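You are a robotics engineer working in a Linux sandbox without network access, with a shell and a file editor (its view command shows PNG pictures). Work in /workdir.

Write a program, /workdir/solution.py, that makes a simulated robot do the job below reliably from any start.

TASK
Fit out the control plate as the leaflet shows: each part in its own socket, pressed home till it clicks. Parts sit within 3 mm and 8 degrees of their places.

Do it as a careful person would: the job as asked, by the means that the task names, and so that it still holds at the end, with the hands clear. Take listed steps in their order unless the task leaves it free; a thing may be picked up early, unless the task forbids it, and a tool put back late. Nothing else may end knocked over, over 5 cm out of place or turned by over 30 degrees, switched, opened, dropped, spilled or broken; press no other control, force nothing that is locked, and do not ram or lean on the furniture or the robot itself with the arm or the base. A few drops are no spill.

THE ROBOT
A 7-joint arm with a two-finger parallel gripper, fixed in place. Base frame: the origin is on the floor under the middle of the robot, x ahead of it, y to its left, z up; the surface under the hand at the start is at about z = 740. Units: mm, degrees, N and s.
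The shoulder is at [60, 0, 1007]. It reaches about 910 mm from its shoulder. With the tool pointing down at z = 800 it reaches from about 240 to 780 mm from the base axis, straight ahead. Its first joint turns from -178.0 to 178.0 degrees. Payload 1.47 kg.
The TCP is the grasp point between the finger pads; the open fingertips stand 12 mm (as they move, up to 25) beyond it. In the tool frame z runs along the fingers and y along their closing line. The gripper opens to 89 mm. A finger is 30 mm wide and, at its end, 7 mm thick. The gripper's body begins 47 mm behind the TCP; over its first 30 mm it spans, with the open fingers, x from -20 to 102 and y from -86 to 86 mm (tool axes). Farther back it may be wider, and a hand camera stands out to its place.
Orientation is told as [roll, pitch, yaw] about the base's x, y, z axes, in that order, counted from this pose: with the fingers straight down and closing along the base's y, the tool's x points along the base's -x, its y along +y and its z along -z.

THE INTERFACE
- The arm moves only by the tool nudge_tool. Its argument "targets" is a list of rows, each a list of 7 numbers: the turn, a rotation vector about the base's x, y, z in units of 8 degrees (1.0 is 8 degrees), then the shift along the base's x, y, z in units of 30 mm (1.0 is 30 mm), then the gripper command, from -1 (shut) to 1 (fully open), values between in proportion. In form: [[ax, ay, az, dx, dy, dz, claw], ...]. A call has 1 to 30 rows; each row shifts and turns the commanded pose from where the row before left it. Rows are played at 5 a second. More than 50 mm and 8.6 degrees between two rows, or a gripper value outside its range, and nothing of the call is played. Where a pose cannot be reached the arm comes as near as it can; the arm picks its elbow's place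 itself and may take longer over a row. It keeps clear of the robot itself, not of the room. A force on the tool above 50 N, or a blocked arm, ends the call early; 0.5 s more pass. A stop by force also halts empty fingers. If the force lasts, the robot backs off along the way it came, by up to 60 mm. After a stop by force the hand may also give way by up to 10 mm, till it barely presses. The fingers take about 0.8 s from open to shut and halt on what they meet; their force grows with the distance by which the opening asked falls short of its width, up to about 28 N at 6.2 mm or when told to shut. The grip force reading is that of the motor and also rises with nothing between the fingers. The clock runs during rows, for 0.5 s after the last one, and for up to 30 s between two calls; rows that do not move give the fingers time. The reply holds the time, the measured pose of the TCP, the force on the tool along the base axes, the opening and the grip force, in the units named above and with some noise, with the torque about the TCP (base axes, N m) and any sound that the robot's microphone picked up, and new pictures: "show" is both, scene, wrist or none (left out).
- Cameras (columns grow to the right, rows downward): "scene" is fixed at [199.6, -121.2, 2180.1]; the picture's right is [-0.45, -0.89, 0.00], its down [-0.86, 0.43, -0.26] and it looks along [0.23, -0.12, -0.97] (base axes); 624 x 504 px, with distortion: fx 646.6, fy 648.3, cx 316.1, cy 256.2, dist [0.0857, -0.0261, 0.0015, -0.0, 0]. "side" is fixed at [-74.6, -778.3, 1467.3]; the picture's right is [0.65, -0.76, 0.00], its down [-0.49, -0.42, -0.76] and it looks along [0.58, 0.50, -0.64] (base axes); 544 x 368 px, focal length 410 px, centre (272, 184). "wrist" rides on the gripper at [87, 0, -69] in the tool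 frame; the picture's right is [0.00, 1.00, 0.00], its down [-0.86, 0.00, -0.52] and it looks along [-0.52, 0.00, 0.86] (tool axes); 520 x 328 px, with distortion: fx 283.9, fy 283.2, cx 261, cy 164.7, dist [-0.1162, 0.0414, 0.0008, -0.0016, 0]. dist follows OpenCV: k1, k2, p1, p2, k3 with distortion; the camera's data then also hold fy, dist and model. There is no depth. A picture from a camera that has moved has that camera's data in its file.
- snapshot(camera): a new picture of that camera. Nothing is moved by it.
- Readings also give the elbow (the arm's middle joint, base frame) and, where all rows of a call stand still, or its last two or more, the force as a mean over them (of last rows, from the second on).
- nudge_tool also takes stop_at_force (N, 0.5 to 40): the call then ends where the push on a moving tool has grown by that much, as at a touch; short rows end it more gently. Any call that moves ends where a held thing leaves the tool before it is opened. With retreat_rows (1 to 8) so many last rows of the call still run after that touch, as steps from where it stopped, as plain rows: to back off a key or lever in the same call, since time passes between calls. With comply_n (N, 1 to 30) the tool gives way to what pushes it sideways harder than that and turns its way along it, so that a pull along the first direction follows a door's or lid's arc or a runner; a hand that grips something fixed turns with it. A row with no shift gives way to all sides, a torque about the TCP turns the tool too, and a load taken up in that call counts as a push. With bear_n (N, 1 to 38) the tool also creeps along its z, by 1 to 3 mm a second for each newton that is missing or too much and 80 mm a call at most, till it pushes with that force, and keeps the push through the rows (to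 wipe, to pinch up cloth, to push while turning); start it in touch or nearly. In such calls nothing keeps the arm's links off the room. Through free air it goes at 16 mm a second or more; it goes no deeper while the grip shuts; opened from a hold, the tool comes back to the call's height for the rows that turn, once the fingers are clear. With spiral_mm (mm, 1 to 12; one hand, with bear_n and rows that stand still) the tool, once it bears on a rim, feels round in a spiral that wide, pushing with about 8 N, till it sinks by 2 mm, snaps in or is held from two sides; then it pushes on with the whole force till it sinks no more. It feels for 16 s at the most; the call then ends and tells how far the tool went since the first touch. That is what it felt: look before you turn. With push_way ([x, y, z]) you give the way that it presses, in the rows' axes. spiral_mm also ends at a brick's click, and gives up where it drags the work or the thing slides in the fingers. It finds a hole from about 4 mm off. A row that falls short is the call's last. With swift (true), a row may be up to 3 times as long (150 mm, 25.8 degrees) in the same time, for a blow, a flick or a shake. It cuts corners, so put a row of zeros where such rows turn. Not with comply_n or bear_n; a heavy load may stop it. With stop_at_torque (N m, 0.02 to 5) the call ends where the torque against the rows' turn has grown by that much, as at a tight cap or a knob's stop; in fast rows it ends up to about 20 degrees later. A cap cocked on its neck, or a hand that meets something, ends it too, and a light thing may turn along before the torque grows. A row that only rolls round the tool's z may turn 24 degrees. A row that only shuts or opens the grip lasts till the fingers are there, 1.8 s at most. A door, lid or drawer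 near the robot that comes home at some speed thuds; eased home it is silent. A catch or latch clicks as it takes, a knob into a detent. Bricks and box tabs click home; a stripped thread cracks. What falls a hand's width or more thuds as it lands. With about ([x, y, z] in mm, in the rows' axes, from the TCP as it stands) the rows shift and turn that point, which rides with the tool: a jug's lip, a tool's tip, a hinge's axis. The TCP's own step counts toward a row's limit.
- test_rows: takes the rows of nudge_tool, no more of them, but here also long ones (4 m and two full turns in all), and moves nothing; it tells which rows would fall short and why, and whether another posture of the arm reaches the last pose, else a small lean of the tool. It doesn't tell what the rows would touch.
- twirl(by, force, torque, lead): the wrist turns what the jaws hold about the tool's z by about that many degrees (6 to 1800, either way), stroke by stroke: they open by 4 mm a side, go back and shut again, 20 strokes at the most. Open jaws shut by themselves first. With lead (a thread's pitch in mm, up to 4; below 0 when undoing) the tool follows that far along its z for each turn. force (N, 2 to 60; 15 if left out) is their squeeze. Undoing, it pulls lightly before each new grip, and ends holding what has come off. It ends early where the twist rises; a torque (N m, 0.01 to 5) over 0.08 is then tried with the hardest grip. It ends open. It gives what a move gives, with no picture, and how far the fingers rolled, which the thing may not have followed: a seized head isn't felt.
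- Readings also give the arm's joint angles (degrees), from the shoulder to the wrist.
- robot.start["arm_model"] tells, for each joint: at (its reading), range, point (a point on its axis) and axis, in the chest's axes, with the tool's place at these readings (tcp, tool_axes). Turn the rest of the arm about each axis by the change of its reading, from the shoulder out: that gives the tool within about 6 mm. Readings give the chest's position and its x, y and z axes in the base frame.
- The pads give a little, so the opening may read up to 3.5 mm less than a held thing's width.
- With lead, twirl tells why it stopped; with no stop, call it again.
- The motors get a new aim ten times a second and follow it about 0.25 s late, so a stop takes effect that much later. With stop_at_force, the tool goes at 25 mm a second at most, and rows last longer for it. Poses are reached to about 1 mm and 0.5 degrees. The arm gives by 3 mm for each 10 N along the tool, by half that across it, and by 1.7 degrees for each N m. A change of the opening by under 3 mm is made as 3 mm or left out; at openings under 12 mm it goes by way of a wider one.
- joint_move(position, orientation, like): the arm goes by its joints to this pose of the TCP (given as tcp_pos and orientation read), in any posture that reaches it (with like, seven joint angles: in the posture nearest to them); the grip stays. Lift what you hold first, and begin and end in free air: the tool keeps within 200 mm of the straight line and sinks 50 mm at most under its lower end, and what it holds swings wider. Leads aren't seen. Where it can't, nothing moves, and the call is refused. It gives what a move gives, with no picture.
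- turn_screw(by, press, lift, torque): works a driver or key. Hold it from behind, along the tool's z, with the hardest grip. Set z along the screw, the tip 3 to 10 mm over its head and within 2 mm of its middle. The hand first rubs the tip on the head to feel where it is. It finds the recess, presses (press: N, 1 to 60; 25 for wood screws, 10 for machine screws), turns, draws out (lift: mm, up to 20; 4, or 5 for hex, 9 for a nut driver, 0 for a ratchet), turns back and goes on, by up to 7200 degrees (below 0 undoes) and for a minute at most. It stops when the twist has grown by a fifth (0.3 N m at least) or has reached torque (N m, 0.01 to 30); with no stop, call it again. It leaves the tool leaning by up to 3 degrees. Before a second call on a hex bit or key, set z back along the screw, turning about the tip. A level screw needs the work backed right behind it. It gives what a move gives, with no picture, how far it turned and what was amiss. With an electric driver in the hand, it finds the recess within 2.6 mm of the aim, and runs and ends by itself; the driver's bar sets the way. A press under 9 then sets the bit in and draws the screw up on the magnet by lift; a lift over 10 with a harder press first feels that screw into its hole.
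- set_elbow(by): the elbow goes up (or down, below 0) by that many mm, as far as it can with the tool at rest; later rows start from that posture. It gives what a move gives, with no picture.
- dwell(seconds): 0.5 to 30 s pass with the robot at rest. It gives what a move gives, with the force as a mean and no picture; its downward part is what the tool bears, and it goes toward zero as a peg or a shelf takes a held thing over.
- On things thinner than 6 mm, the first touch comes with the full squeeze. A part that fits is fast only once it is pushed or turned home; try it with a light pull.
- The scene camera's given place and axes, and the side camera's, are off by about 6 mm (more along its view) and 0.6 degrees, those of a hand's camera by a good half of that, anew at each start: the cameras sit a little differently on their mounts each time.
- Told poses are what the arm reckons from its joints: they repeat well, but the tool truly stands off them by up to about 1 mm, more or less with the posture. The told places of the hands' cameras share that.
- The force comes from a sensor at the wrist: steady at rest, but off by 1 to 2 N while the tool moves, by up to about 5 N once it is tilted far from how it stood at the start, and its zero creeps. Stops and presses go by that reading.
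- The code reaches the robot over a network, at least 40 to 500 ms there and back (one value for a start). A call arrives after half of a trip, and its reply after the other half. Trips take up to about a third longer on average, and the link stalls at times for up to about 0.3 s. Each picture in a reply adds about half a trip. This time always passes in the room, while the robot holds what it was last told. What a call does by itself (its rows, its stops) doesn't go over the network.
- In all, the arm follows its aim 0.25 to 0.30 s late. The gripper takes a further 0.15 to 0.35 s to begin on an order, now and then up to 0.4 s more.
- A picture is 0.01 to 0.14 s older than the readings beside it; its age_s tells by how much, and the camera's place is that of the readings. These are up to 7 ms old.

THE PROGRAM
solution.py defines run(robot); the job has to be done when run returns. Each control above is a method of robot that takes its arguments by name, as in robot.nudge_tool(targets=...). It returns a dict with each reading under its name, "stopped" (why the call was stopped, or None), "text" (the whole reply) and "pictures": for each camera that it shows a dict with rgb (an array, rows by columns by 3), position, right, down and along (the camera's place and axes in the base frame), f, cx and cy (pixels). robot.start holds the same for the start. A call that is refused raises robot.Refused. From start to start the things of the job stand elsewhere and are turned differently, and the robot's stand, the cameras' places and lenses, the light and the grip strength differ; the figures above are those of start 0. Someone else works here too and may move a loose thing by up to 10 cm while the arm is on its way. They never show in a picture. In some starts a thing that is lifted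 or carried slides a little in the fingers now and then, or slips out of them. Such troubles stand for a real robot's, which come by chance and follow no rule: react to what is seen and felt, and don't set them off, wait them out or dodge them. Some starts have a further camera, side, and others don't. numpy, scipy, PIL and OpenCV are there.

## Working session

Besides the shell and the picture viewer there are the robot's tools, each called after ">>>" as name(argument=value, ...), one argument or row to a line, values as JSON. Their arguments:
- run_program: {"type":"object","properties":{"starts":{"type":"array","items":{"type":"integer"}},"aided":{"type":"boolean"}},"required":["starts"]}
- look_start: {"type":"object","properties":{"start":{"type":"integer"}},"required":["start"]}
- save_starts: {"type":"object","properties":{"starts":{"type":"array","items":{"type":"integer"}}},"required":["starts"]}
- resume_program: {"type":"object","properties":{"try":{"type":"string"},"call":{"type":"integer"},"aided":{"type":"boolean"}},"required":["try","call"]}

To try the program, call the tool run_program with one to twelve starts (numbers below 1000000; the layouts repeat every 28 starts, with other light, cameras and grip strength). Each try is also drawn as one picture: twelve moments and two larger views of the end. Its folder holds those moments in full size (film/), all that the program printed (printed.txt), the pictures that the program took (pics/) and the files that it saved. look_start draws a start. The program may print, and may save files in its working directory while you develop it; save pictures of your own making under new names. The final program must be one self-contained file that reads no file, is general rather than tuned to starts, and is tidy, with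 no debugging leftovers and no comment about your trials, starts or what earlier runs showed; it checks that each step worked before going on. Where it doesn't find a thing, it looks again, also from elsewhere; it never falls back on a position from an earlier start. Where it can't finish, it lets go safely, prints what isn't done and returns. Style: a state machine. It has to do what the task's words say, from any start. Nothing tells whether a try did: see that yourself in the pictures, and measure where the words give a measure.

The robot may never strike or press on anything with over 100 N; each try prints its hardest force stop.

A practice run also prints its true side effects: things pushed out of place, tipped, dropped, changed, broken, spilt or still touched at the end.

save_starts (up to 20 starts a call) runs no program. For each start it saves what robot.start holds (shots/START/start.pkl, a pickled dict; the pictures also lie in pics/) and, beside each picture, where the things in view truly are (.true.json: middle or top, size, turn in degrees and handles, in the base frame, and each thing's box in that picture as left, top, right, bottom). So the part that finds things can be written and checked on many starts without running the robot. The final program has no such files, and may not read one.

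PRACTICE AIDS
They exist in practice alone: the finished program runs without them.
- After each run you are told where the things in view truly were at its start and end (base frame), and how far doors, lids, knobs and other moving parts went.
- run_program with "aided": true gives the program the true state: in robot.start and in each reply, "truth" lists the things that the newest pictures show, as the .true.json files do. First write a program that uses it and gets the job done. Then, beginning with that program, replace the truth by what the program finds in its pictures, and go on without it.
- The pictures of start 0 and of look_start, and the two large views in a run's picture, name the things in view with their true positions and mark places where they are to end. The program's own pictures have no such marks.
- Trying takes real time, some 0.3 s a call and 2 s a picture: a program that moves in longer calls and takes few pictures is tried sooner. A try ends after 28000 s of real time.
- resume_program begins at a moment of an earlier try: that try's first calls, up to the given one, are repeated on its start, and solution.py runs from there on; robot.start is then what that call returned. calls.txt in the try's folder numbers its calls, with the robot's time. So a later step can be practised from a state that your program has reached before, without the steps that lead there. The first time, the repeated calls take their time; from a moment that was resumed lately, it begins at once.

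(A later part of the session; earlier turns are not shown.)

>>> run_program(
  starts=[5,22,2],
)

```text
start 5: the program ran to its end; ended at 1113 s after 522 calls; force stops 0; side effects: none; picture: runs/012_start5/film.png
truly, at the start (base frame, mm): control plate middle [536.0, 206.0, 762.0], turned -91.0 degrees; control box middle [334.0, 293.0, 767.0], turned -84.0 degrees; orange relay middle [380.0, -122.0, 751.0], turned 121.0 degrees; blue relay middle [482.0, -99.0, 751.0], turned -175.0 degrees; yellow relay middle [527.0, -228.0, 751.0], turned 27.0 degrees; flame card middle [477.0, 514.0, 770.0], turned -93.0 degrees; green terminal plug middle [672.0, 305.0, 748.0], turned 149.0 degrees; brown terminal plug middle [591.0, 579.0, 748.0], turned 11.0 degrees; white terminal plug middle [541.0, 403.0, 748.0], turned -155.0 degrees; ceramic fuse middle [331.0, 172.0, 747.0], turned -20.0 degrees; ceramic fuse middle [655.0, 38.0, 747.0], turned -75.0 degrees; fuse cover middle [426.0, -28.0, 753.0], turned 103.0 degrees; red lamp lens middle [761.0, -119.0, 749.0], turned 33.0 degrees; green lamp lens middle [336.0, 424.0, 749.0], turned 151.0 degrees; timer knob middle [669.0, 230.0, 749.0], turned -134.0 degrees; fuse cradle middle [560.0, 5.0, 744.0], turned -90.0 degrees
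truly, at the end (base frame, mm): control plate middle [536.0, 206.0, 762.0], turned -91.0 degrees; control box middle [584.0, 263.0, 781.0], turned -91.0 degrees; orange relay middle [582.0, 167.0, 777.0], turned -91.0 degrees; blue relay middle [580.0, 126.0, 777.0], turned -91.0 degrees; yellow relay middle [579.0, 85.0, 777.0], turned -91.0 degrees; flame card middle [583.0, 206.0, 780.0], turned -91.0 degrees; green terminal plug middle [491.0, 317.0, 769.0], turned 89.0 degrees; brown terminal plug middle [591.0, 579.0, 748.0], turned 11.0 degrees; white terminal plug middle [541.0, 403.0, 748.0], turned -155.0 degrees; ceramic fuse middle [331.0, 172.0, 747.0], turned -20.0 degrees; ceramic fuse middle [655.0, 38.0, 747.0], turned -75.0 degrees; fuse cover middle [426.0, -28.0, 753.0], turned 103.0 degrees; red lamp lens middle [761.0, -119.0, 749.0], turned 33.0 degrees; green lamp lens middle [336.0, 424.0, 749.0], turned 151.0 degrees; timer knob middle [669.0, 230.0, 749.0], turned -134.0 degrees; fuse cradle middle [560.0, 5.0, 744.0], turned -90.0 degrees
flame card: has moved
flame card: stayed on the rim of its socket
orange relay: slid in the fingers
blue relay: slipped out of the fingers
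blue relay: has moved
yellow relay: slipped out of the fingers
yellow relay: slipped out of the fingers
yellow relay: slid in the fingers
yellow relay: slid in the fingers
green plug: slid in the fingers
green plug: has moved
green plug: slipped out of the fingers
green plug: not where it was
the plate is not found
the plate is not found
not done: green plug, brown plug, white plug, fuse 1, fuse 2, fuse cover, red lens, green lens, timer knob

start 22: the program ran to its end; ended at 1114 s after 632 calls; force stops 0; side effects: none; picture: runs/012_start22/film.png
truly, at the start (base frame, mm): control plate middle [561.0, -39.0, 762.0], turned -90.0 degrees; control box middle [304.0, 252.0, 767.0], turned 157.0 degrees; orange relay middle [296.0, -398.0, 751.0], turned -51.0 degrees; blue relay middle [452.0, -215.0, 751.0], turned 10.0 degrees; yellow relay middle [388.0, -295.0, 751.0], turned -28.0 degrees; flame card middle [552.0, 187.0, 770.0], turned -72.0 degrees; green terminal plug middle [690.0, 97.0, 748.0], turned 135.0 degrees; brown terminal plug middle [664.0, 215.0, 748.0], turned 119.0 degrees; white terminal plug middle [353.0, 127.0, 748.0], turned -120.0 degrees; ceramic fuse middle [392.0, -117.0, 747.0], turned -177.0 degrees; ceramic fuse middle [414.0, -39.0, 747.0], turned 36.0 degrees; fuse cover middle [353.0, -501.0, 753.0], turned -78.0 degrees; red lamp lens middle [465.0, -525.0, 749.0], turned -111.0 degrees; green lamp lens middle [411.0, 202.0, 749.0], turned 94.0 degrees; timer knob middle [458.0, 377.0, 749.0], turned -58.0 degrees; fuse cradle middle [560.0, -295.0, 744.0], turned -90.0 degrees
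truly, at the end (base frame, mm): control plate middle [561.0, -39.0, 762.0], turned -90.0 degrees; control box middle [607.0, 19.0, 781.0], turned -90.0 degrees; orange relay middle [607.0, -77.0, 777.0], turned -90.0 degrees; blue relay middle [607.0, -117.0, 777.0], turned -90.0 degrees; yellow relay middle [607.0, -159.0, 777.0], turned -90.0 degrees; flame card middle [608.0, -38.0, 779.0], turned -90.0 degrees; green terminal plug middle [511.0, 69.0, 767.0], turned -90.0 degrees; brown terminal plug middle [511.0, 20.0, 767.0], turned -90.0 degrees; white terminal plug middle [386.0, 307.0, 748.0], turned -47.0 degrees; ceramic fuse middle [526.0, -77.0, 769.0], turned 90.0 degrees; ceramic fuse middle [501.0, -77.0, 771.0], turned -90.0 degrees; fuse cover middle [353.0, -501.0, 753.0], turned -78.0 degrees; red lamp lens middle [465.0, -525.0, 749.0], turned -111.0 degrees; green lamp lens middle [411.0, 202.0, 749.0], turned 94.0 degrees; timer knob middle [458.0, 377.0, 749.0], turned -58.0 degrees; plug block middle [542.0, 218.0, 746.0], turned -72.0 degrees
flame card: not where it was
flame card: has moved
flame card: has moved
green plug: things have shifted
white plug: slid in the fingers
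white plug: has moved
white plug: slid in the fingers
white plug: slid in the fingers
white plug: slid in the fingers
white plug: slid in the fingers
white plug: slid in the fingers
white plug: slid in the fingers
white plug: slid in the fingers
white plug: no room for the hand
fuse 2: did not go home
fuse 2: not where it was
the plate is not found
the plate is not found
not done: white plug, fuse 2, fuse cover, red lens, green lens, timer knob

start 2: the program ran to its end; ended at 1378 s after 778 calls; force stops 0; side effects: none; picture: runs/012_start2/film.png
truly, at the start (base frame, mm): control plate middle [403.0, -191.0, 762.0], turned -8.0 degrees; control box middle [656.0, -47.0, 767.0], turned 54.0 degrees; orange relay middle [572.0, -36.0, 751.0], turned -15.0 degrees; blue relay middle [628.0, -143.0, 751.0], turned -135.0 degrees; yellow relay middle [549.0, -500.0, 751.0], turned -55.0 degrees; flame card middle [563.0, 88.0, 770.0], turned -87.0 degrees; green terminal plug middle [504.0, -35.0, 748.0], turned -16.0 degrees; brown terminal plug middle [692.0, 57.0, 748.0], turned 165.0 degrees; white terminal plug middle [685.0, 209.0, 748.0], turned -39.0 degrees; ceramic fuse middle [431.0, -505.0, 747.0], turned -36.0 degrees; ceramic fuse middle [679.0, -248.0, 747.0], turned -172.0 degrees; fuse cover middle [354.0, -376.0, 753.0], turned -138.0 degrees; red lamp lens middle [717.0, -502.0, 749.0], turned -32.0 degrees; green lamp lens middle [624.0, -246.0, 749.0], turned 98.0 degrees; timer knob middle [414.0, 218.0, 749.0], turned 128.0 degrees; fuse cradle middle [560.0, -395.0, 744.0], turned -90.0 degrees
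truly, at the end (base frame, mm): control plate middle [403.0, -191.0, 762.0], turned -8.0 degrees; control box middle [352.0, -137.0, 781.0], turned -8.0 degrees; orange relay middle [447.0, -151.0, 777.0], turned -8.0 degrees; blue relay middle [490.0, -157.0, 780.0], turned -8.0 degrees; yellow relay middle [528.0, -163.0, 777.0], turned -8.0 degrees; flame card middle [408.0, -146.0, 779.0], turned -8.0 degrees; green terminal plug middle [289.0, -224.0, 767.0], turned -9.0 degrees; brown terminal plug middle [338.0, -232.0, 767.0], turned -8.0 degrees; white terminal plug middle [376.0, -237.0, 767.0], turned -8.0 degrees; ceramic fuse middle [433.0, -256.0, 769.0], turned -8.0 degrees; ceramic fuse middle [438.0, -232.0, 772.0], turned -8.0 degrees; fuse cover middle [434.0, -244.0, 770.0], turned -8.0 degrees; red lamp lens middle [717.0, -502.0, 749.0], turned -32.0 degrees; green lamp lens middle [624.0, -246.0, 749.0], turned 98.0 degrees; timer knob middle [414.0, 218.0, 749.0], turned 128.0 degrees; plug block middle [561.0, 121.0, 746.0], turned -87.0 degrees
flame card: has moved
flame card: not where it was
brown plug: slipped out of the fingers
white plug: slid in the fingers
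white plug: has moved
white plug: slid in the fingers
white plug: has moved
white plug: slipped out of the fingers
white plug: slid in the fingers
white plug: things have shifted
fuse cover: did not go home
fuse cover: not where it was
fuse cover: not where it was
the plate is not found
the plate is not found
not done: fuse cover, red lens, green lens, timer knob
```

```bash
cd /workdir && ls && wc -l src/*.py
```

```text
build.py
calib0.py
cl.py
col0.py
col1.py
crops.py
lay.py
lay2.py
lib.py
mcard.py
meas.py
mont.py
mount15.npy
mparts.py
mplate.py
ortho.py
pics
plate15.pkl
runs
shots
solution.py
src
start0
tloc.py
tplan.py
tsurvey.py
x1.py
x2.py
x3.py
x4.py
x5.py
x6.py
x_common.py
x_truth.py
    94 src/a_geom.py
   151 src/b_arm.py
    77 src/c_hand.py
   124 src/d_view.py
   276 src/e_model.py
   102 src/f_things.py
    94 src/g_parts.py
   252 src/h_plan.py
   346 src/i_find.py
   451 src/z_main.py
  1967 total
```

```bash
cd /workdir && cat src/a_geom.py src/b_arm.py src/c_hand.py
```

```text
import enum
import functools
import itertools
from dataclasses import dataclass, field

import cv2
import numpy as np
from scipy.optimize import linear_sum_assignment
from scipy.spatial import ConvexHull
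from scipy.spatial.transform import Rotation

import pickle, time  #dbg
np.set_printoptions(precision=2, suppress=True, linewidth=200)  #dbg
def log(*a): open('log.txt', 'a').write(' '.join(' '.join(str(np.round(v, 2) if isinstance(v, (float, np.floating)) else v).split()) if k else str(v) for k, v in enumerate(a)) + '\n')  #dbg
def print(*a): log('**', *a); a[0].endswith(': fitted') or __import__('builtins').print(*a)  #dbg

# ------------------------------------------------------------------ poses

X, Y, Z = np.eye(3)
TOOL_DOWN = np.diag([-1.0, 1.0, -1.0])
NOMINAL_BENCH = 740.0


def unit(v):
    v = np.asarray(v, float)
    return v / np.maximum(np.linalg.norm(v, axis=-1, keepdims=True), 1e-12)


def wrap(angle, period=360.0):
    return (angle + period / 2) % period - period / 2


def turn(axis, degrees):
    """The rotation matrix about a unit axis."""
    return cv2.Rodrigues(np.asarray(axis, float) * np.radians(degrees))[0]


def turn_vector(rotation):
    """A rotation matrix as a rotation vector in degrees."""
    return np.degrees(Rotation.from_matrix(rotation).as_rotvec())


def pose(position=(0, 0, 0), rotation=None):
    t = np.eye(4)
    t[:3, 3] = position
    if rotation is not None:
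        t[:3, :3] = rotation
    return t


def flat_pose(x, y, z, yaw):
    return pose((x, y, z), turn(Z, yaw))


def inverse(t):
    return pose(-t[:3, :3].T @ t[:3, 3], t[:3, :3].T)


def apply(t, points):
    return np.asarray(points, float) @ t[:3, :3].T + t[:3, 3]


def shifted(t, by):
    return pose(t[:3, 3] + by, t[:3, :3])


def heading(v):
    return np.degrees(np.arctan2(v[1], v[0]))


def direction(degrees):
    return np.array([np.cos(np.radians(degrees)), np.sin(np.radians(degrees)), 0.0])


def angle_between(a, b):
    return np.degrees(np.arccos(np.clip(unit(a) @ unit(b), -1, 1)))


def twist(v):
    """The pose for a small motion: a shift in mm, then a rotation vector in radians."""
    return pose(v[:3], cv2.Rodrigues(np.asarray(v[3:6], float))[0])


def gap(a, b):
    """How far two poses are apart, in mm and in degrees."""
    return np.linalg.norm(a[:3, 3] - b[:3, 3]), np.linalg.norm(turn_vector(a[:3, :3] @ b[:3, :3].T))


def hand_pose(position, facing, lean=0.0):
    """The tool pointing down with its camera side towards the heading `facing`;
    a positive lean lifts the camera side."""
    x = direction(facing)
    rotation = np.column_stack([x, np.cross(-Z, x), -Z])
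    return pose(position, rotation @ turn(Y, lean))
# ------------------------------------------------------------------ the arm

class Kinematics:
    """Forward and inverse kinematics from the arm model that the robot tells."""

    def __init__(self, start):
        model = start["arm_model"]
        self.limits = np.array(model["range"], float)
        points = np.array(model["point"], float) + start["chest position"]
        axes = unit(model["axis"])
        tool = pose(np.array(model["tcp"]) + start["chest position"], np.array(model["tool_axes"]).T)
        tool[:3, :3] = Rotation.from_matrix(tool[:3, :3]).as_matrix()
        for j, at in enumerate(model["at"]):
            back = pose(points[j]) @ pose(rotation=turn(axes[j], -at)) @ pose(-points[j])
            points[j + 1:] = apply(back, points[j + 1:])
            axes[j + 1:] = axes[j + 1:] @ back[:3, :3].T
            tool = back @ tool
        self.points, self.axes, self.tool = points, axes, tool
        self.shoulder = points[0]

    def forward(self, joints):
        """The tool's pose, and a point on each joint's axis with that axis."""
        rotation, shift = np.eye(3), np.zeros(3)
        points, axes = np.empty((7, 3)), np.empty((7, 3))
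        for j in range(7):
            points[j] = rotation @ self.points[j] + shift
            axes[j] = rotation @ self.axes[j]
            rotation = rotation @ turn(self.axes[j], joints[j])
            shift = points[j] - rotation @ self.points[j]
        return pose(shift, rotation) @ self.tool, points, axes

    def solve(self, target, margin=4.0):
        """Joint angles for a pose with the elbow up, or None where it is out of reach."""
        ax, ay, az = target[:3, :3].T
        wrist = target[:3, 3] - self.shoulder - az * (self.tool[2, 3] - self.points[5, 2])
        offset = self.points[5, 0] - self.points[6, 0]
        upper, fore = self.points[3] - self.points[1], self.points[5] - self.points[3]
        a, b = np.hypot(upper[0], upper[2]), np.hypot(fore[0], fore[2])

        def posture(q7):
            c, s = np.cos(q7)[:, None], np.sin(q7)[:, None]
            sixth = -(c * ay + s * ax)
            centre = wrist - offset * (c * ax - s * ay)
            span = np.linalg.norm(centre, axis=1)
            rise = np.arctan2(np.hypot(centre[:, 0], centre[:, 1]), centre[:, 2])
            lift = np.arccos(np.clip((a * a + span ** 2 - b * b) / (2 * a * span), -1, 1))
            drop = np.arccos(np.clip((b * b + span ** 2 - a * a) / (2 * b * span), -1, 1))
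            q1 = np.arctan2(centre[:, 1], centre[:, 0])
            q2 = rise - lift - np.arctan2(upper[0], upper[2])
            pitch = rise + drop - np.arctan2(fore[0], fore[2])
            along = np.column_stack([np.sin(pitch) * np.cos(q1), np.sin(pitch) * np.sin(q1), np.cos(pitch)])
            return (along * sixth).sum(1), span, q1, q2, pitch, sixth, along

        grid = np.radians(np.arange(-180.0, 181.0, 3.0))
        miss = posture(grid)[0]
        k = np.flatnonzero(miss[:-1] * miss[1:] <= 0)
        q7 = grid[k] + (grid[k + 1] - grid[k]) * miss[k] / (miss[k] - miss[k + 1] + 1e-12)
        _, span, q1, q2, pitch, sixth, along = posture(q7)
        side = np.column_stack([-np.sin(q1), np.cos(q1), 0 * q1])
        q5 = np.arctan2((np.cross(side, sixth) * along).sum(1), (side * sixth).sum(1))
        q6 = np.arctan2((np.cross(along, az) * sixth).sum(1), along @ az)
        joints = np.degrees(np.column_stack([q1, q2, 0 * q1, pitch - q2, q5, q6, q7]))
        good = ((joints > self.limits[:, 0] + margin) & (joints < self.limits[:, 1] - margin)).all(1)
        good &= (span < a + b - margin) & (np.abs(joints[:, 4]) < 100)
        if not good.any():
            return None
        return joints[good][np.argmin(np.abs(joints[good, 4]))]


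class Arm:
    """The robot's moves and its newest readings."""

    def __init__(self, robot):
        self.robot, self.kinematics = robot, Kinematics(robot.start)
        self.claw, self.clicks = 1.0, 0
        self.read(robot.start)

    def read(self, reply):
        rotation = Rotation.from_euler("xyz", reply["orientation"], degrees=True).as_matrix()
        self.tool = pose(reply["tcp_pos"], rotation @ TOOL_DOWN)
        self.joints, self.opening = np.array(reply["joint angles"], float), reply["opening"]
        self.force, self.stopped = np.array(reply["ft_force"], float), reply.get("stopped")
        self.pictures = reply.get("pictures") or {}
        self.clicks += any(sound in str(reply.get("heard")) for sound in ("snap", "click"))
        self.reply = reply  #dbg
        if reply.get("heard") or self.stopped and "as was asked" not in self.stopped: log("   ~", reply["time_s"], reply.get("heard"), (self.stopped or "")[:60], self.tool[:3, 3])  #dbg

    def rows(self, goal, step=40.0, start=None):
        """The rows that lead straight to a pose."""
        start = self.tool if start is None else start
        spin, shift = turn_vector(goal[:3, :3] @ start[:3, :3].T), goal[:3, 3] - start[:3, 3]
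        count = int(max(1, np.ceil(np.linalg.norm(shift) / step), np.ceil(np.linalg.norm(spin) / 6)))
        return [[*(spin / count / 8), *(shift / count / 30), self.claw]] * count

    def still(self, count):
        return [[0, 0, 0, 0, 0, 0, self.claw]] * count

    def play(self, rows, **options):
        """Plays rows; tells whether they ran to their end."""
        for k in range(0, len(rows), 30):
            self.read(self.robot.nudge_tool(targets=np.array(rows[k:k + 30], float).tolist(), **options))
            if self.stopped:
                return False
        return True

    def move(self, goal, step=40.0, **options):
        return self.play(self.rows(goal, step) + self.still(1), **options)

    def rise(self, height, step=12.0):
        return self.move(shifted(self.tool, Z * height), step)

    def feel(self, goal, step, force):
        """Moves till the force has grown by so much; tells whether that happened on the way."""
        return not self.play(self.rows(goal, step), stop_at_force=force)

    def ease(self):
        """Takes a downward push back."""
        self.play(self.still(2))
        for _ in range(3):
            if self.force[2] > 4:
                self.rise(0.3 * self.force[2], 3)

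    def settle(self, goal, within=0.35):
        """Works the joints' friction out of a pose."""
        for _ in range(4):
            shift, spin = gap(self.tool, goal)
            if shift < within and spin < 0.4:
                return
            self.play(self.rows(goal) + self.still(2))

    def aim_fingers(self, opening):
        """Sets the opening that the next rows ask for."""
        self.claw = float(np.clip(2 * opening / FULL_OPENING - 1, -1, 1))

    def grip(self, opening):
        self.aim_fingers(opening)
        self.play(self.still(3))

    def swing(self, joints):
        """Goes by the joints to a posture; tells whether it got there."""
        goal = self.kinematics.forward(joints)[0]
        angles = Rotation.from_matrix(goal[:3, :3] @ TOOL_DOWN).as_euler("xyz", degrees=True)
        try:
            self.read(self.robot.joint_move(position=goal[:3, 3].tolist(), orientation=angles.tolist(),
                                            like=joints.tolist()))
        except self.robot.Refused:
            log("   swing by rows")  #dbg
            steps = int(np.abs(joints - self.joints).max() / 4) + 2
            way = [self.tool] + [self.kinematics.forward(q)[0] for q in np.linspace(self.joints, joints, steps)[1:]]
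            self.play([row for a, b in zip(way, way[1:]) for row in self.rows(b, 30, a)] + self.still(1))
        return not self.stopped and gap(self.tool, goal)[0] < 10
# ------------------------------------------------------------------ the hand's shape and clearance

FULL_OPENING = 88.8
FINGER_HALF_WIDTH = 15.0
CAMERA_PLACE = np.array([87.0, 0.0, -69.0])
CAMERA_TILT = 31.15
FAR = 30.0
BODY_MARGIN = 4.0


def tip_reach(opening):
    """How far the fingertips stand beyond the TCP; they swing on links of 55 mm."""
    return np.sqrt(55.0 ** 2 - (opening / 2 - 8.93) ** 2) - 30.04


def shell(low, high, step):
    """Points on the surface of a box."""
    axes = [np.linspace(a, b, max(2, int(np.ceil((b - a) / step)) + 1)) for a, b in zip(low, high)]
    grid = np.stack(np.meshgrid(*axes), -1).reshape(-1, 3)
    return grid[(np.isclose(grid, low) | np.isclose(grid, high)).any(1)]


def hand_body():
    housing = shell((-1, -50, -150), (1, 50, -47), 14)
    housing = np.vstack([housing, housing * (0.5, 1, 1)])
    housing[:, 0] *= np.interp(housing[:, 2], (-150, -47), (37, 21))
    camera = shell((-14, -14, -25), (14, 14, 1), 10) @ turn(Y, -CAMERA_TILT).T + CAMERA_PLACE
    bracket = np.linspace((33, 0, -118), (78, 0, -88), 5)
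    ring = np.array([40 * direction(a) - z * Z for a in range(0, 360, 30) for z in (165, 195, 225, 255, 285)])
    socket = shell((-10, 38, -175), (10, 53, -155), 20)
    return np.vstack([housing, camera, bracket, ring, socket, shell((-58, -18, -120), (-33, 18, -81), 12)])


HAND_BODY = hand_body()
LINK_BALL = 62 * unit(shell((-1, -1, -1), (1, 1, 1), 0.7))


@functools.cache
def finger_points(opening):
    tip, y = tip_reach(opening), opening / 2
    knuckle = np.array([0, y + 14, tip - 45])
    elbow = np.array([0, 58 + 0.33 * opening, -40 - 0.33 * opening])
    one = np.vstack([shell((-15, y, tip - 45), (15, y + 7, tip), 5),
                     shell((-7, y + 7, tip - 45), (7, y + 14, tip - 11), 7),
                     *[np.linspace(knuckle, elbow, 5) + (x, 4, 3) for x in (-14, 14)]])
    return np.vstack([one, one * (1, -1, 1)])


class Obstacles:
    """Boxes, each given as (pose, half sizes), that stand on the bench."""

    def __init__(self, boxes, bench):
        self.bench = bench
        self.poses, self.halves = (np.array(v) for v in zip(*boxes))
        reach = (np.abs(self.poses[:, :3, :3]) @ self.halves[:, :, None])[..., 0] + FAR
        self.low, self.high = self.poses[:, :3, 3] - reach, self.poses[:, :3, 3] + reach

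    def distance(self, points):
        """How near the points come to a box, up to FAR."""
        near = np.flatnonzero((self.low < points.max(0)).all(1) & (self.high > points.min(0)).all(1))
        i, k = np.nonzero(((points[:, None] > self.low[near]) & (points[:, None] < self.high[near])).all(2))
        poses = self.poses[near[k]]
        over = np.abs(np.einsum("pi,pij->pj", points[i] - poses[:, :3, 3], poses[:, :3, :3])) - self.halves[near[k]]
        return (np.linalg.norm(np.maximum(over, 0), axis=1) + np.minimum(over.max(1), 0)).min(initial=FAR)

    def clearance(self, points):
        return min(self.distance(points), points[:, 2].min() - self.bench)

    def around_hand(self, tool, opening):
        """The room that the fingers have, or the hand's body with its margin if that is less."""
        return min(self.distance(apply(tool, finger_points(round(opening)))),
                   self.clearance(apply(tool, HAND_BODY)) - BODY_MARGIN)

    def around_arm(self, joint_points):
        wrist, elbow = joint_points[5], joint_points[3]
        balls = np.linspace(wrist, (wrist + elbow) / 2, 4)
        return self.clearance((balls[:, None] + LINK_BALL).reshape(-1, 3)) - BODY_MARGIN
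```

```bash
cd /workdir && cat src/d_view.py src/e_model.py
```

```text
# ------------------------------------------------------------------ colours and pictures
# Each picture is balanced so that the bench has the colour below; the paints are those of upward faces.

PAINT = {
    "bench": (120, 150, 160), "black": (48, 47, 44), "hole": (10, 10, 10), "finger": (20, 20, 20),
    "steel": (178, 177, 168), "grey": (150, 148, 148), "white": (236, 238, 231), "ivory": (228, 226, 208),
    "metal": (178, 183, 181), "clear": (164, 180, 181), "board": (45, 110, 58), "blue": (52, 90, 175),
    "orange": (238, 150, 55), "yellow": (238, 216, 74), "green": (84, 186, 100), "brown": (128, 77, 52),
    "red": (205, 42, 33), "lamp green": (40, 155, 67), "brass": (180, 150, 75),
}
PAINTS = list(PAINT)
PAINT_RGB = np.array(list(PAINT.values()), float)
COLOUR_AXES = np.array([[0.30, 0.50, 0.20], [1.0, -1.0, 0.0], [0.5, 0.5, -1.0]], np.float32)
PAINT_COLOURS = PAINT_RGB @ COLOUR_AXES.T


def tone(rgb):
    """Colours as a logarithmic brightness and two tints that shadows hardly change."""
    mean = rgb.mean(-1, keepdims=True)
    return np.concatenate([np.log(mean + 15), rgb @ COLOUR_AXES[1:].T / (mean + 25)], -1).astype(np.float32)


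PAINT_TONES = tone(PAINT_RGB)


def shade(paint, upward):
    """How bright a face is, against one that looks straight up."""
    side = 0.38 + 0.28 * PAINT_RGB.mean(1)[paint] / 255
    return side + (1 - side) * np.maximum(upward, 0)


def likeness(seen, rgb, darkest, brightest):
    """From 0 to 1: how well tones agree with a colour that is lit between two shades."""
    level, tint = rgb.mean(-1), tone(rgb)[..., 1:]
    strength, hue = np.linalg.norm(tint, axis=-1), unit(tint)
    off = seen[..., 1:3] - tint
    slack = 0.04 + 2.5 / (level + 10)
    misfit = ((off * hue).sum(-1) / (slack + 0.25 * strength)) ** 2
    misfit += ((off[..., 0] * hue[..., 1] - off[..., 1] * hue[..., 0]) / (slack + 0.12 * strength)) ** 2
    beyond = np.maximum(np.log(level * darkest + 15) - seen[..., 0], seen[..., 0] - np.log(level * brightest + 15))
    misfit += (np.maximum(beyond, 0) / (0.08 + 12 / (level + 10))) ** 2
    return 1 / (1 + (misfit / 3) ** 2)


def bench_likeness(seen):
    misfit = ((seen[..., 1:3] - PAINT_TONES[0, 1:]) ** 2).sum(-1) / 0.05 ** 2
    level = seen[..., 0] - PAINT_TONES[0, 0]
    misfit += (np.maximum(level - 0.1, 0) / 0.08) ** 2 + (np.minimum(level + 0.7, 0) / 0.15) ** 2
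    return 1 / (1 + (misfit / 3) ** 2)


class View:
    """A picture with its camera. The hand's camera is placed from the tool's pose,
    and `mount` corrects that place. `bench` is the bench's colour in an earlier picture."""

    def __init__(self, picture, tool=None, mount=np.eye(4), bench=None):
        self.rgb = np.asarray(picture["rgb"])
        self.height, self.width = self.rgb.shape[:2]
        self.f = np.array([picture["f"], picture.get("fy") or picture["f"]], float)
        self.centre = np.array([picture["cx"], picture["cy"]], float)
        self.dist = np.zeros(5) if picture.get("dist") is None else np.asarray(picture["dist"], float)
        axes = np.column_stack([picture["right"], picture["down"], picture["along"]])
        self.told = pose(picture["position"], Rotation.from_matrix(axes).as_matrix())
        self.tool = tool
        if tool is not None:
            self.told[:3, 3] = apply(tool, CAMERA_PLACE)
        self.pose = self.told @ mount
        smooth = cv2.GaussianBlur(self.rgb.astype(np.float32), (0, 0), 0.5)
        self.bench = self.bench_colour(smooth, bench)
        balanced = (smooth * (PAINT_RGB[0] / self.bench)).astype(np.float32)
        self.colour = balanced @ COLOUR_AXES.T
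        glare = np.clip((smooth.min(2, keepdims=True) - 225) / 20, 0, 1)
        self.tone = tone(cv2.GaussianBlur(np.minimum(balanced, 250) * (1 - glare) + 245 * glare, (0, 0), 0.6))
        self.screens = []

    def bench_colour(self, image, guess):
        colours = image[::3, ::3].reshape(-1, 3)
        if guess is None:
            ahead = self.project([(x, y, NOMINAL_BENCH) for x in range(280, 760, 8) for y in range(-500, 500, 8)])
            colours = self.sample(ahead[self.inside(ahead)], image)
            cyan = -tone(colours)[:, 1:].sum(1)
            guess = np.median(colours[(cyan > np.percentile(cyan, 60)) & (cyan < np.percentile(cyan, 90))], axis=0)
        for _ in range(2):
            seen = tone(colours * (PAINT_RGB[0] / guess))
            alike = (np.abs(seen - PAINT_TONES[0]) < (0.5, 0.045, 0.045)).all(1)
            if alike.mean() > 0.06:
                guess = np.percentile(colours[alike], 58, axis=0)
        return guess

    def bend(self, n):
        k1, k2, p1, p2, k3 = self.dist
        x, y = n[..., 0], n[..., 1]
        r = np.minimum(x * x + y * y, 1.6)
        return np.stack([x * k + 2 * p1 * x * y + p2 * (r + 2 * x * x),
                         y * k + p1 * (r + 2 * y * y) + 2 * p2 * x * y], -1)

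    def pixels(self, local):
        """Where points given in the camera's frame show."""
        return self.bend(local[..., :2] / np.maximum(local[..., 2:], 1.0)) * self.f + self.centre

    def project(self, points):
        return self.pixels(apply(inverse(self.pose), points))

    def rays(self, pixels):
        wanted = (np.asarray(pixels, float) - self.centre) / self.f
        n = wanted.copy()
        for _ in range(7):
            n += wanted - self.bend(n)
        return unit(np.concatenate([n, np.ones_like(n[..., :1])], -1)) @ self.pose[:3, :3].T

    def on_plane(self, pixels, z):
        rays = self.rays(pixels)
        return self.pose[:3, 3] + rays * (z - self.pose[2, 3]) / np.minimum(rays[..., 2:], -1e-3)

    def inside(self, pixels, border=0):
        return ((pixels >= border) & (pixels <= np.array([self.width, self.height]) - 1 - border)).all(-1)

    def sample(self, pixels, image=None):
        image = self.colour if image is None else image
        p = np.asarray(pixels, np.float32)
        rows = p.reshape(len(p), -1, 2)
        out = cv2.remap(image, rows, None, cv2.INTER_LINEAR, borderMode=cv2.BORDER_REPLICATE)
        return out.reshape(p.shape[:-1] + image.shape[2:])
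# ------------------------------------------------------------------ solid models and their fit to pictures

def block(x, y, z, bevel=0.0):
    """The corners of a box over three ranges, with bevelled edges."""
    low, high = np.array([x, y, z], float).T
    corners = np.array(list(itertools.product((-1, 1), repeat=3)))
    if not bevel:
        return (low + high) / 2 + corners * (high - low) / 2
    return np.vstack([(low + high) / 2 + corners * ((high - low) / 2 - bevel * (1 - axis)) for axis in np.eye(3)])


def span(middle, size):
    return middle - size / 2, middle + size / 2


def lathe(x, y, profile, sides=24):
    """The corners of a round solid with an upright axis, from (radius, height) pairs."""
    a = np.arange(sides) * 2 * np.pi / sides
    return np.vstack([np.column_stack([x + r * np.cos(a), y + r * np.sin(a), z + 0 * a]) for r, z in profile])


def prism(outline, z):
    return np.array([(x, y, h) for h in z for x, y in outline], float)


class Model:
    """A thing as a union of convex pieces, each given as (corners, paint)."""

    def __init__(self, pieces):
        self.pieces = pieces
        self.corners = np.vstack([p[0] for p in pieces])
        planes, paints, edges, self.first_face, base = [], [], [], [], 0
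        for corners, paint in pieces:
            hull = ConvexHull(corners)
            same = np.abs(hull.equations[:, None] - hull.equations[None]).max(2) < 1e-5
            kept, face = np.unique(same.argmax(1), return_inverse=True)
            face = face + len(planes)
            self.first_face.append(len(planes))
            planes.extend(hull.equations[kept])
            paints.extend([PAINTS.index(paint)] * len(kept))
            for i, (triangle, neighbours) in enumerate(zip(hull.simplices, hull.neighbors)):
                for k, j in enumerate(neighbours):
                    if face[i] < face[j]:
                        edges.append((*(np.delete(triangle, k) + base), face[i], face[j]))
            base += len(corners)
        self.planes, self.paints, self.edges = np.array(planes), np.array(paints), np.array(edges)
        self.first_face.append(len(planes))
        self.low, self.high = self.corners.min(0), self.corners.max(0)
        self.middle = (self.low + self.high) / 2
        self.balls = np.array([(*p[0].mean(0), np.linalg.norm(p[0] - p[0].mean(0), axis=1).max()) for p in pieces])
        self.hull = self.corners[ConvexHull(self.corners).vertices]

    def skin(self):
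        """Points on the outer surface: their places, normals, paints and the areas they stand for.
        A small white mark counts for more than its area."""
        random, found = np.random.default_rng(0), []
        hulls = [ConvexHull(corners) for corners, _ in self.pieces]
        total = sum(hull.area for hull in hulls)
        for hull, (corners, paint) in zip(hulls, self.pieces):
            area = hull.area * (5 if paint == "white" and hull.volume < 10 else 1)
            count = int(14 + 460 * area / total)
            a, b, c = corners[hull.simplices].transpose(1, 0, 2)
            areas = np.cumsum(np.linalg.norm(np.cross(b - a, c - a), axis=1))
            k = np.searchsorted(areas, (np.arange(count) + 0.5) / count * areas[-1])
            share = random.dirichlet(np.ones(3), count)
            points, normals = np.einsum("ij,jik->ik", share, [a[k], b[k], c[k]]), hull.equations[k, :3]
            probes = np.column_stack([points + 0.04 * normals, np.ones(count)])
            bare = np.all([(probes @ other.equations.T).max(1) > 0 for other in hulls], axis=0)
            found.append(np.column_stack([points, normals, np.tile((PAINTS.index(paint), area / count), (count, 1))])[bare])
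        found = np.vstack(found)
        return found[:, :3], found[:, 3:6], found[:, 6].astype(int), found[:, 7]

    def box(self, at):
        return at @ pose(self.middle), (self.high - self.low) / 2

    def boxes(self, at):
        return [(at @ pose((c.min(0) + c.max(0)) / 2), np.ptp(c, axis=0) / 2)
                for c, _ in self.pieces if np.ptp(c, axis=0).min() > 1]

    def cast(self, at, origin, rays):
        """How far each ray goes till it meets the model at this pose, and which face it meets."""
        origin, rays = apply(inverse(at), origin), rays @ at[:3, :3]
        depth, face = np.full(len(rays), np.inf), np.full(len(rays), -1)
        to_balls = self.balls[:, :3] - origin
        near = (to_balls ** 2).sum(1)[:, None] - (to_balls @ rays.T) ** 2 < self.balls[:, 3:] ** 2
        heights = self.planes[:, :3] @ origin + self.planes[:, 3]
        for k in np.flatnonzero(near.any(1)):
            a, b = self.first_face[k:k + 2]
            chosen = np.flatnonzero(near[k])
            slope = self.planes[a:b, :3] @ rays[chosen].T + 1e-12
            reach = -heights[a:b, None] / slope
            entries = np.where(slope < 0, reach, -np.inf)
            entry = entries.max(0)
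            hit = (entry < np.where(slope > 0, reach, np.inf).min(0)) & (entry > 0) & (entry < depth[chosen])
            depth[chosen[hit]] = entry[hit]
            face[chosen[hit]] = a + entries[:, hit].argmax(0)
        return depth, face


def trace(view, things, pixels):
    """What the pixels show of the (model, pose) pairs: depth, which thing, paint and normal."""
    rays = view.rays(pixels)
    depth, which = np.full(len(rays), np.inf), np.full(len(rays), -1)
    paint, normal = np.zeros(len(rays), int), np.tile(Z, (len(rays), 1))
    for k, (model, at) in enumerate(things):
        d, face = model.cast(at, view.pose[:3, 3], rays)
        hit = d < depth
        depth[hit], which[hit], paint[hit] = d[hit], k, model.paints[face[hit]]
        normal[hit] = model.planes[face[hit], :3] @ at[:3, :3].T
    return depth, which, paint, normal


class Outline:
    """Points on a model's visible edges in a view, and the picture's edges across each of them."""

    def __init__(self, model, at, view, reach, spacing=2.5, around=()):
        eye = apply(inverse(at), view.pose[:3, 3])
        facing = model.planes[:, :3] @ eye + model.planes[:, 3] > 0
        e = model.edges
        sharp = (model.planes[e[:, 2], :3] * model.planes[e[:, 3], :3]).sum(1) < 0.85
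        e = e[(facing[e[:, 2]] != facing[e[:, 3]]) | (facing[e[:, 2]] & sharp)]
        a, b = model.corners[e[:, 0]], model.corners[e[:, 1]]
        lengths = np.linalg.norm(view.project(apply(at, a)) - view.project(apply(at, b)), axis=1).clip(0, 900)
        total = np.cumsum(lengths)
        marks = np.arange(spacing / 2, total[-1], spacing)
        k = np.searchsorted(total, marks)
        self.ends, self.share = e[k, :2], (1 - (total[k] - marks) / lengths[k])[:, None]
        self.local = a[k] + (b[k] - a[k]) * self.share
        self.points = apply(at, self.local)
        self.pixels = view.project(self.points)
        self.along = unit(view.project(self.points + 0.2 * unit(b - a)[k] @ at[:3, :3].T) - self.pixels)
        self.keep(view.inside(self.pixels, 4) & (apply(inverse(view.pose), self.points)[:, 2] > 20))
        if len(self.points):
            self.judge(model, at, view, around)
        self.view = view
        if len(self.points):
            self.search(view, reach)

    def keep(self, chosen):
        for name, value in list(vars(self).items()):
            setattr(self, name, value[chosen])

    def judge(self, model, at, view, around):
        """Keeps the points that are in sight and part two unlike surfaces."""
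        self.across = self.along @ np.array([[0, 1.0], [-1, 0]])
        probes = self.pixels + np.array([0, -1.3, 1.3])[:, None, None] * self.across
        things = [(model, at), *view.screens, *around]
        depth, which, paint, normal = trace(view, things, probes.reshape(-1, 2))
        colour = (PAINT_COLOURS[paint] * shade(paint, normal[:, 2])[:, None]).reshape(3, -1, 3)
        depth, which, paint, normal = (v.reshape(3, len(self.points), *v.shape[1:]) for v in (depth, which, paint, normal))
        distance = np.linalg.norm(self.points - view.pose[:3, 3], axis=1)
        crease = paint[1] == paint[2]
        unlike = ~crease | ((normal[1] * normal[2]).sum(1) < 0.85)
        hidden = (depth[0] < distance - 0.6) | ((which > 0) & (depth < distance - 3)).any(0)
        self.step = colour[2] - colour[1]
        contrast = np.linalg.norm(self.step, axis=1)
        self.trust = np.where(crease, 0.3, np.clip(contrast / 50, 0.5, 1))
        self.sureness = np.where(crease, 0.3, np.clip(contrast / 70, 0, 0.95))
        self.keep(unlike & ~hidden & (which[1:] == 0).any(0))

    def search(self, view, reach):
        """Finds the steps of colour along each point's normal: their places and strengths."""
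        s = np.arange(-reach - 1, reach + 1.01, 0.5)
        line = self.pixels[:, None] + s[:, None] * self.across[:, None]
        profile = sum(view.sample(line + t * self.along[:, None]) for t in (-1, 0, 1)) / 3
        slope = profile[:, 2:] - profile[:, :-2]
        size = np.linalg.norm(slope, axis=2) + 1e-6
        agree = (slope @ unit(self.step)[:, :, None])[..., 0] / size
        left, mid, right = size[:, :-2], size[:, 1:-1], size[:, 2:]
        peak = (mid > left) & (mid >= right)
        self.places = s[2:-2] + 0.25 * (left - right) / np.minimum(left - 2 * mid + right, -1e-6) * peak
        strength = mid ** 2 / (mid ** 2 + 7.0 ** 2) * np.sqrt(mid / mid.max(1, keepdims=True))
        self.strengths = peak * strength * (1 - self.sureness[:, None] * np.clip(0.7 - agree[:, 1:-1], 0, 1))
        self.gradient = np.column_stack(
            [((view.project(self.points + 0.1 * axis) - self.pixels) * self.across).sum(1) for axis in np.eye(3)]) / 0.1

    def pull(self, moved, width):
        """For each point, moved by so many pixels: how far it is drawn on, and how firmly."""
        off = self.places - moved[:, None]
        weights = self.strengths * np.exp(-0.5 * (off / width) ** 2)
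        total = weights.sum(1)
        return (weights * off).sum(1) / (total + 1e-9), self.trust * total / (total + 0.15)

    def support(self, width=0.9):
        """For each point, how well the picture bears it out."""
        return (self.strengths * np.exp(-0.5 * (self.places / width) ** 2)).max(1)

    def lever(self, frame):
        """How each point's offset changes with a small motion along and about this frame's axes."""
        g = self.gradient @ frame[:3, :3]
        return np.hstack([g, np.cross(apply(inverse(frame), self.points), g)])


@dataclass
class Fit:
    pose: np.ndarray
    support: float
    points: int


def small_motion(t):
    return np.concatenate([t[:3, 3], np.radians(turn_vector(t[:3, :3]))])


def stiffness(spread):
    return 1 / np.concatenate([spread[:3], np.radians(spread[3:])]) ** 2


def rate(model, at, views, spacing=2.5, around=()):
    outlines = [o for o in (Outline(model, at, v, 2, spacing, around) for v in views) if len(o.points)]
    trust = sum(o.trust.sum() for o in outlines)
    return Fit(at, sum(o.trust @ o.support() for o in outlines) / (trust + 3), sum(len(o.points) for o in outlines))


def fit(model, guess, views, spread, widths=(4, 2, 1), axes=np.eye(3), spacing=2.5, around=()):
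    """Moves a model till its edges lie on those in the views. `spread` tells how far the guess
    may be off along and about `axes` (mm, degrees), `widths` how far each round searches (pixels)."""
    frame, moved, prior = pose(apply(guess, model.middle), axes), np.zeros(6), stiffness(spread)
    at = guess
    for width in widths:
        outlines = [Outline(model, at, v, np.ceil(2.2 * width + 1), spacing, around) for v in views]
        outlines = [o for o in outlines if len(o.points)]
        levers = [o.lever(shifted(frame, axes @ moved[:3])) for o in outlines]
        step = np.zeros(6)
        for w in np.geomspace(width, 0.6 * width, 7):
            matrix, vector = np.diag(prior), -prior * (moved + step)
            for outline, lever in zip(outlines, levers):
                off, firmness = outline.pull(lever @ step, w)
                matrix += (lever.T * firmness) @ lever
                vector += lever.T @ (firmness * off)
            step += np.linalg.solve(matrix, vector)
        moved += step
        at = frame @ twist(moved) @ inverse(frame) @ guess
    return rate(model, at, views, spacing, around)


def fit_mount(model, at, views, mount, widths=(6, 4, 2.5, 1.5, 1, 1)):
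    """Fits the place of the hand's camera together with the pose of a model that lies level."""
    count = 12 + 3 * len(views)
    prior = np.concatenate([stiffness((4, 4, 4, 0.6, 0.6, 0.6)), stiffness((30, 30, 8, 0.1, 0.1, 10)),
                            np.full(count - 12, 1 / 0.06 ** 2)])
    state = np.concatenate([small_motion(mount), np.zeros(count - 6)])
    start = at
    for width in widths:
        outlines, levers = [], []
        for k, view in enumerate(views):
            outline = Outline(model, at, view, np.ceil(2.2 * width + 1), 4.0)
            if len(outline.points):
                lever = np.zeros((len(outline.points), count))
                lever[:, :6], lever[:, 6:12] = -outline.lever(view.pose), outline.lever(at)
                lever[:, 12 + 3 * k:15 + 3 * k] = -outline.gradient
                outlines.append(outline)
                levers.append(lever)
        step = np.zeros(count)
        for w in np.geomspace(width, 0.6 * width, 7):
            matrix, vector = np.diag(prior), -prior * (state + step)
            for outline, lever in zip(outlines, levers):
                off, firmness = outline.pull(lever @ step, w)
                matrix += (lever.T * firmness) @ lever
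                vector += lever.T @ (firmness * off)
            step += np.linalg.solve(matrix, vector)
        state += step
        mount, at = twist(state[:6]), start @ twist(state[6:12])
        for view, sway in zip(views, state[12:].reshape(-1, 3)):
            view.pose = shifted(view.told @ mount, sway)
    return mount, rate(model, at, views, 4.0)


def fingers_model(opening):
    tip, y = tip_reach(opening), opening / 2
    pad = block((-15.3, 15.3), (y, y + 7.3), (tip - 46, tip + 0.3))
    back = block((-8, 8), (y + 7, y + 15), (tip - 46, tip - 10))
    link = np.vstack([block((-16, 16), (y - 1, y + 18), (tip - 52, tip - 40)),
                      block((-16, 16), (12, 60 + 0.33 * opening), (-70, -50))])
    return Model([(piece * (1, side, 1), "finger") for side in (1, -1) for piece in (pad, back, link)])
```

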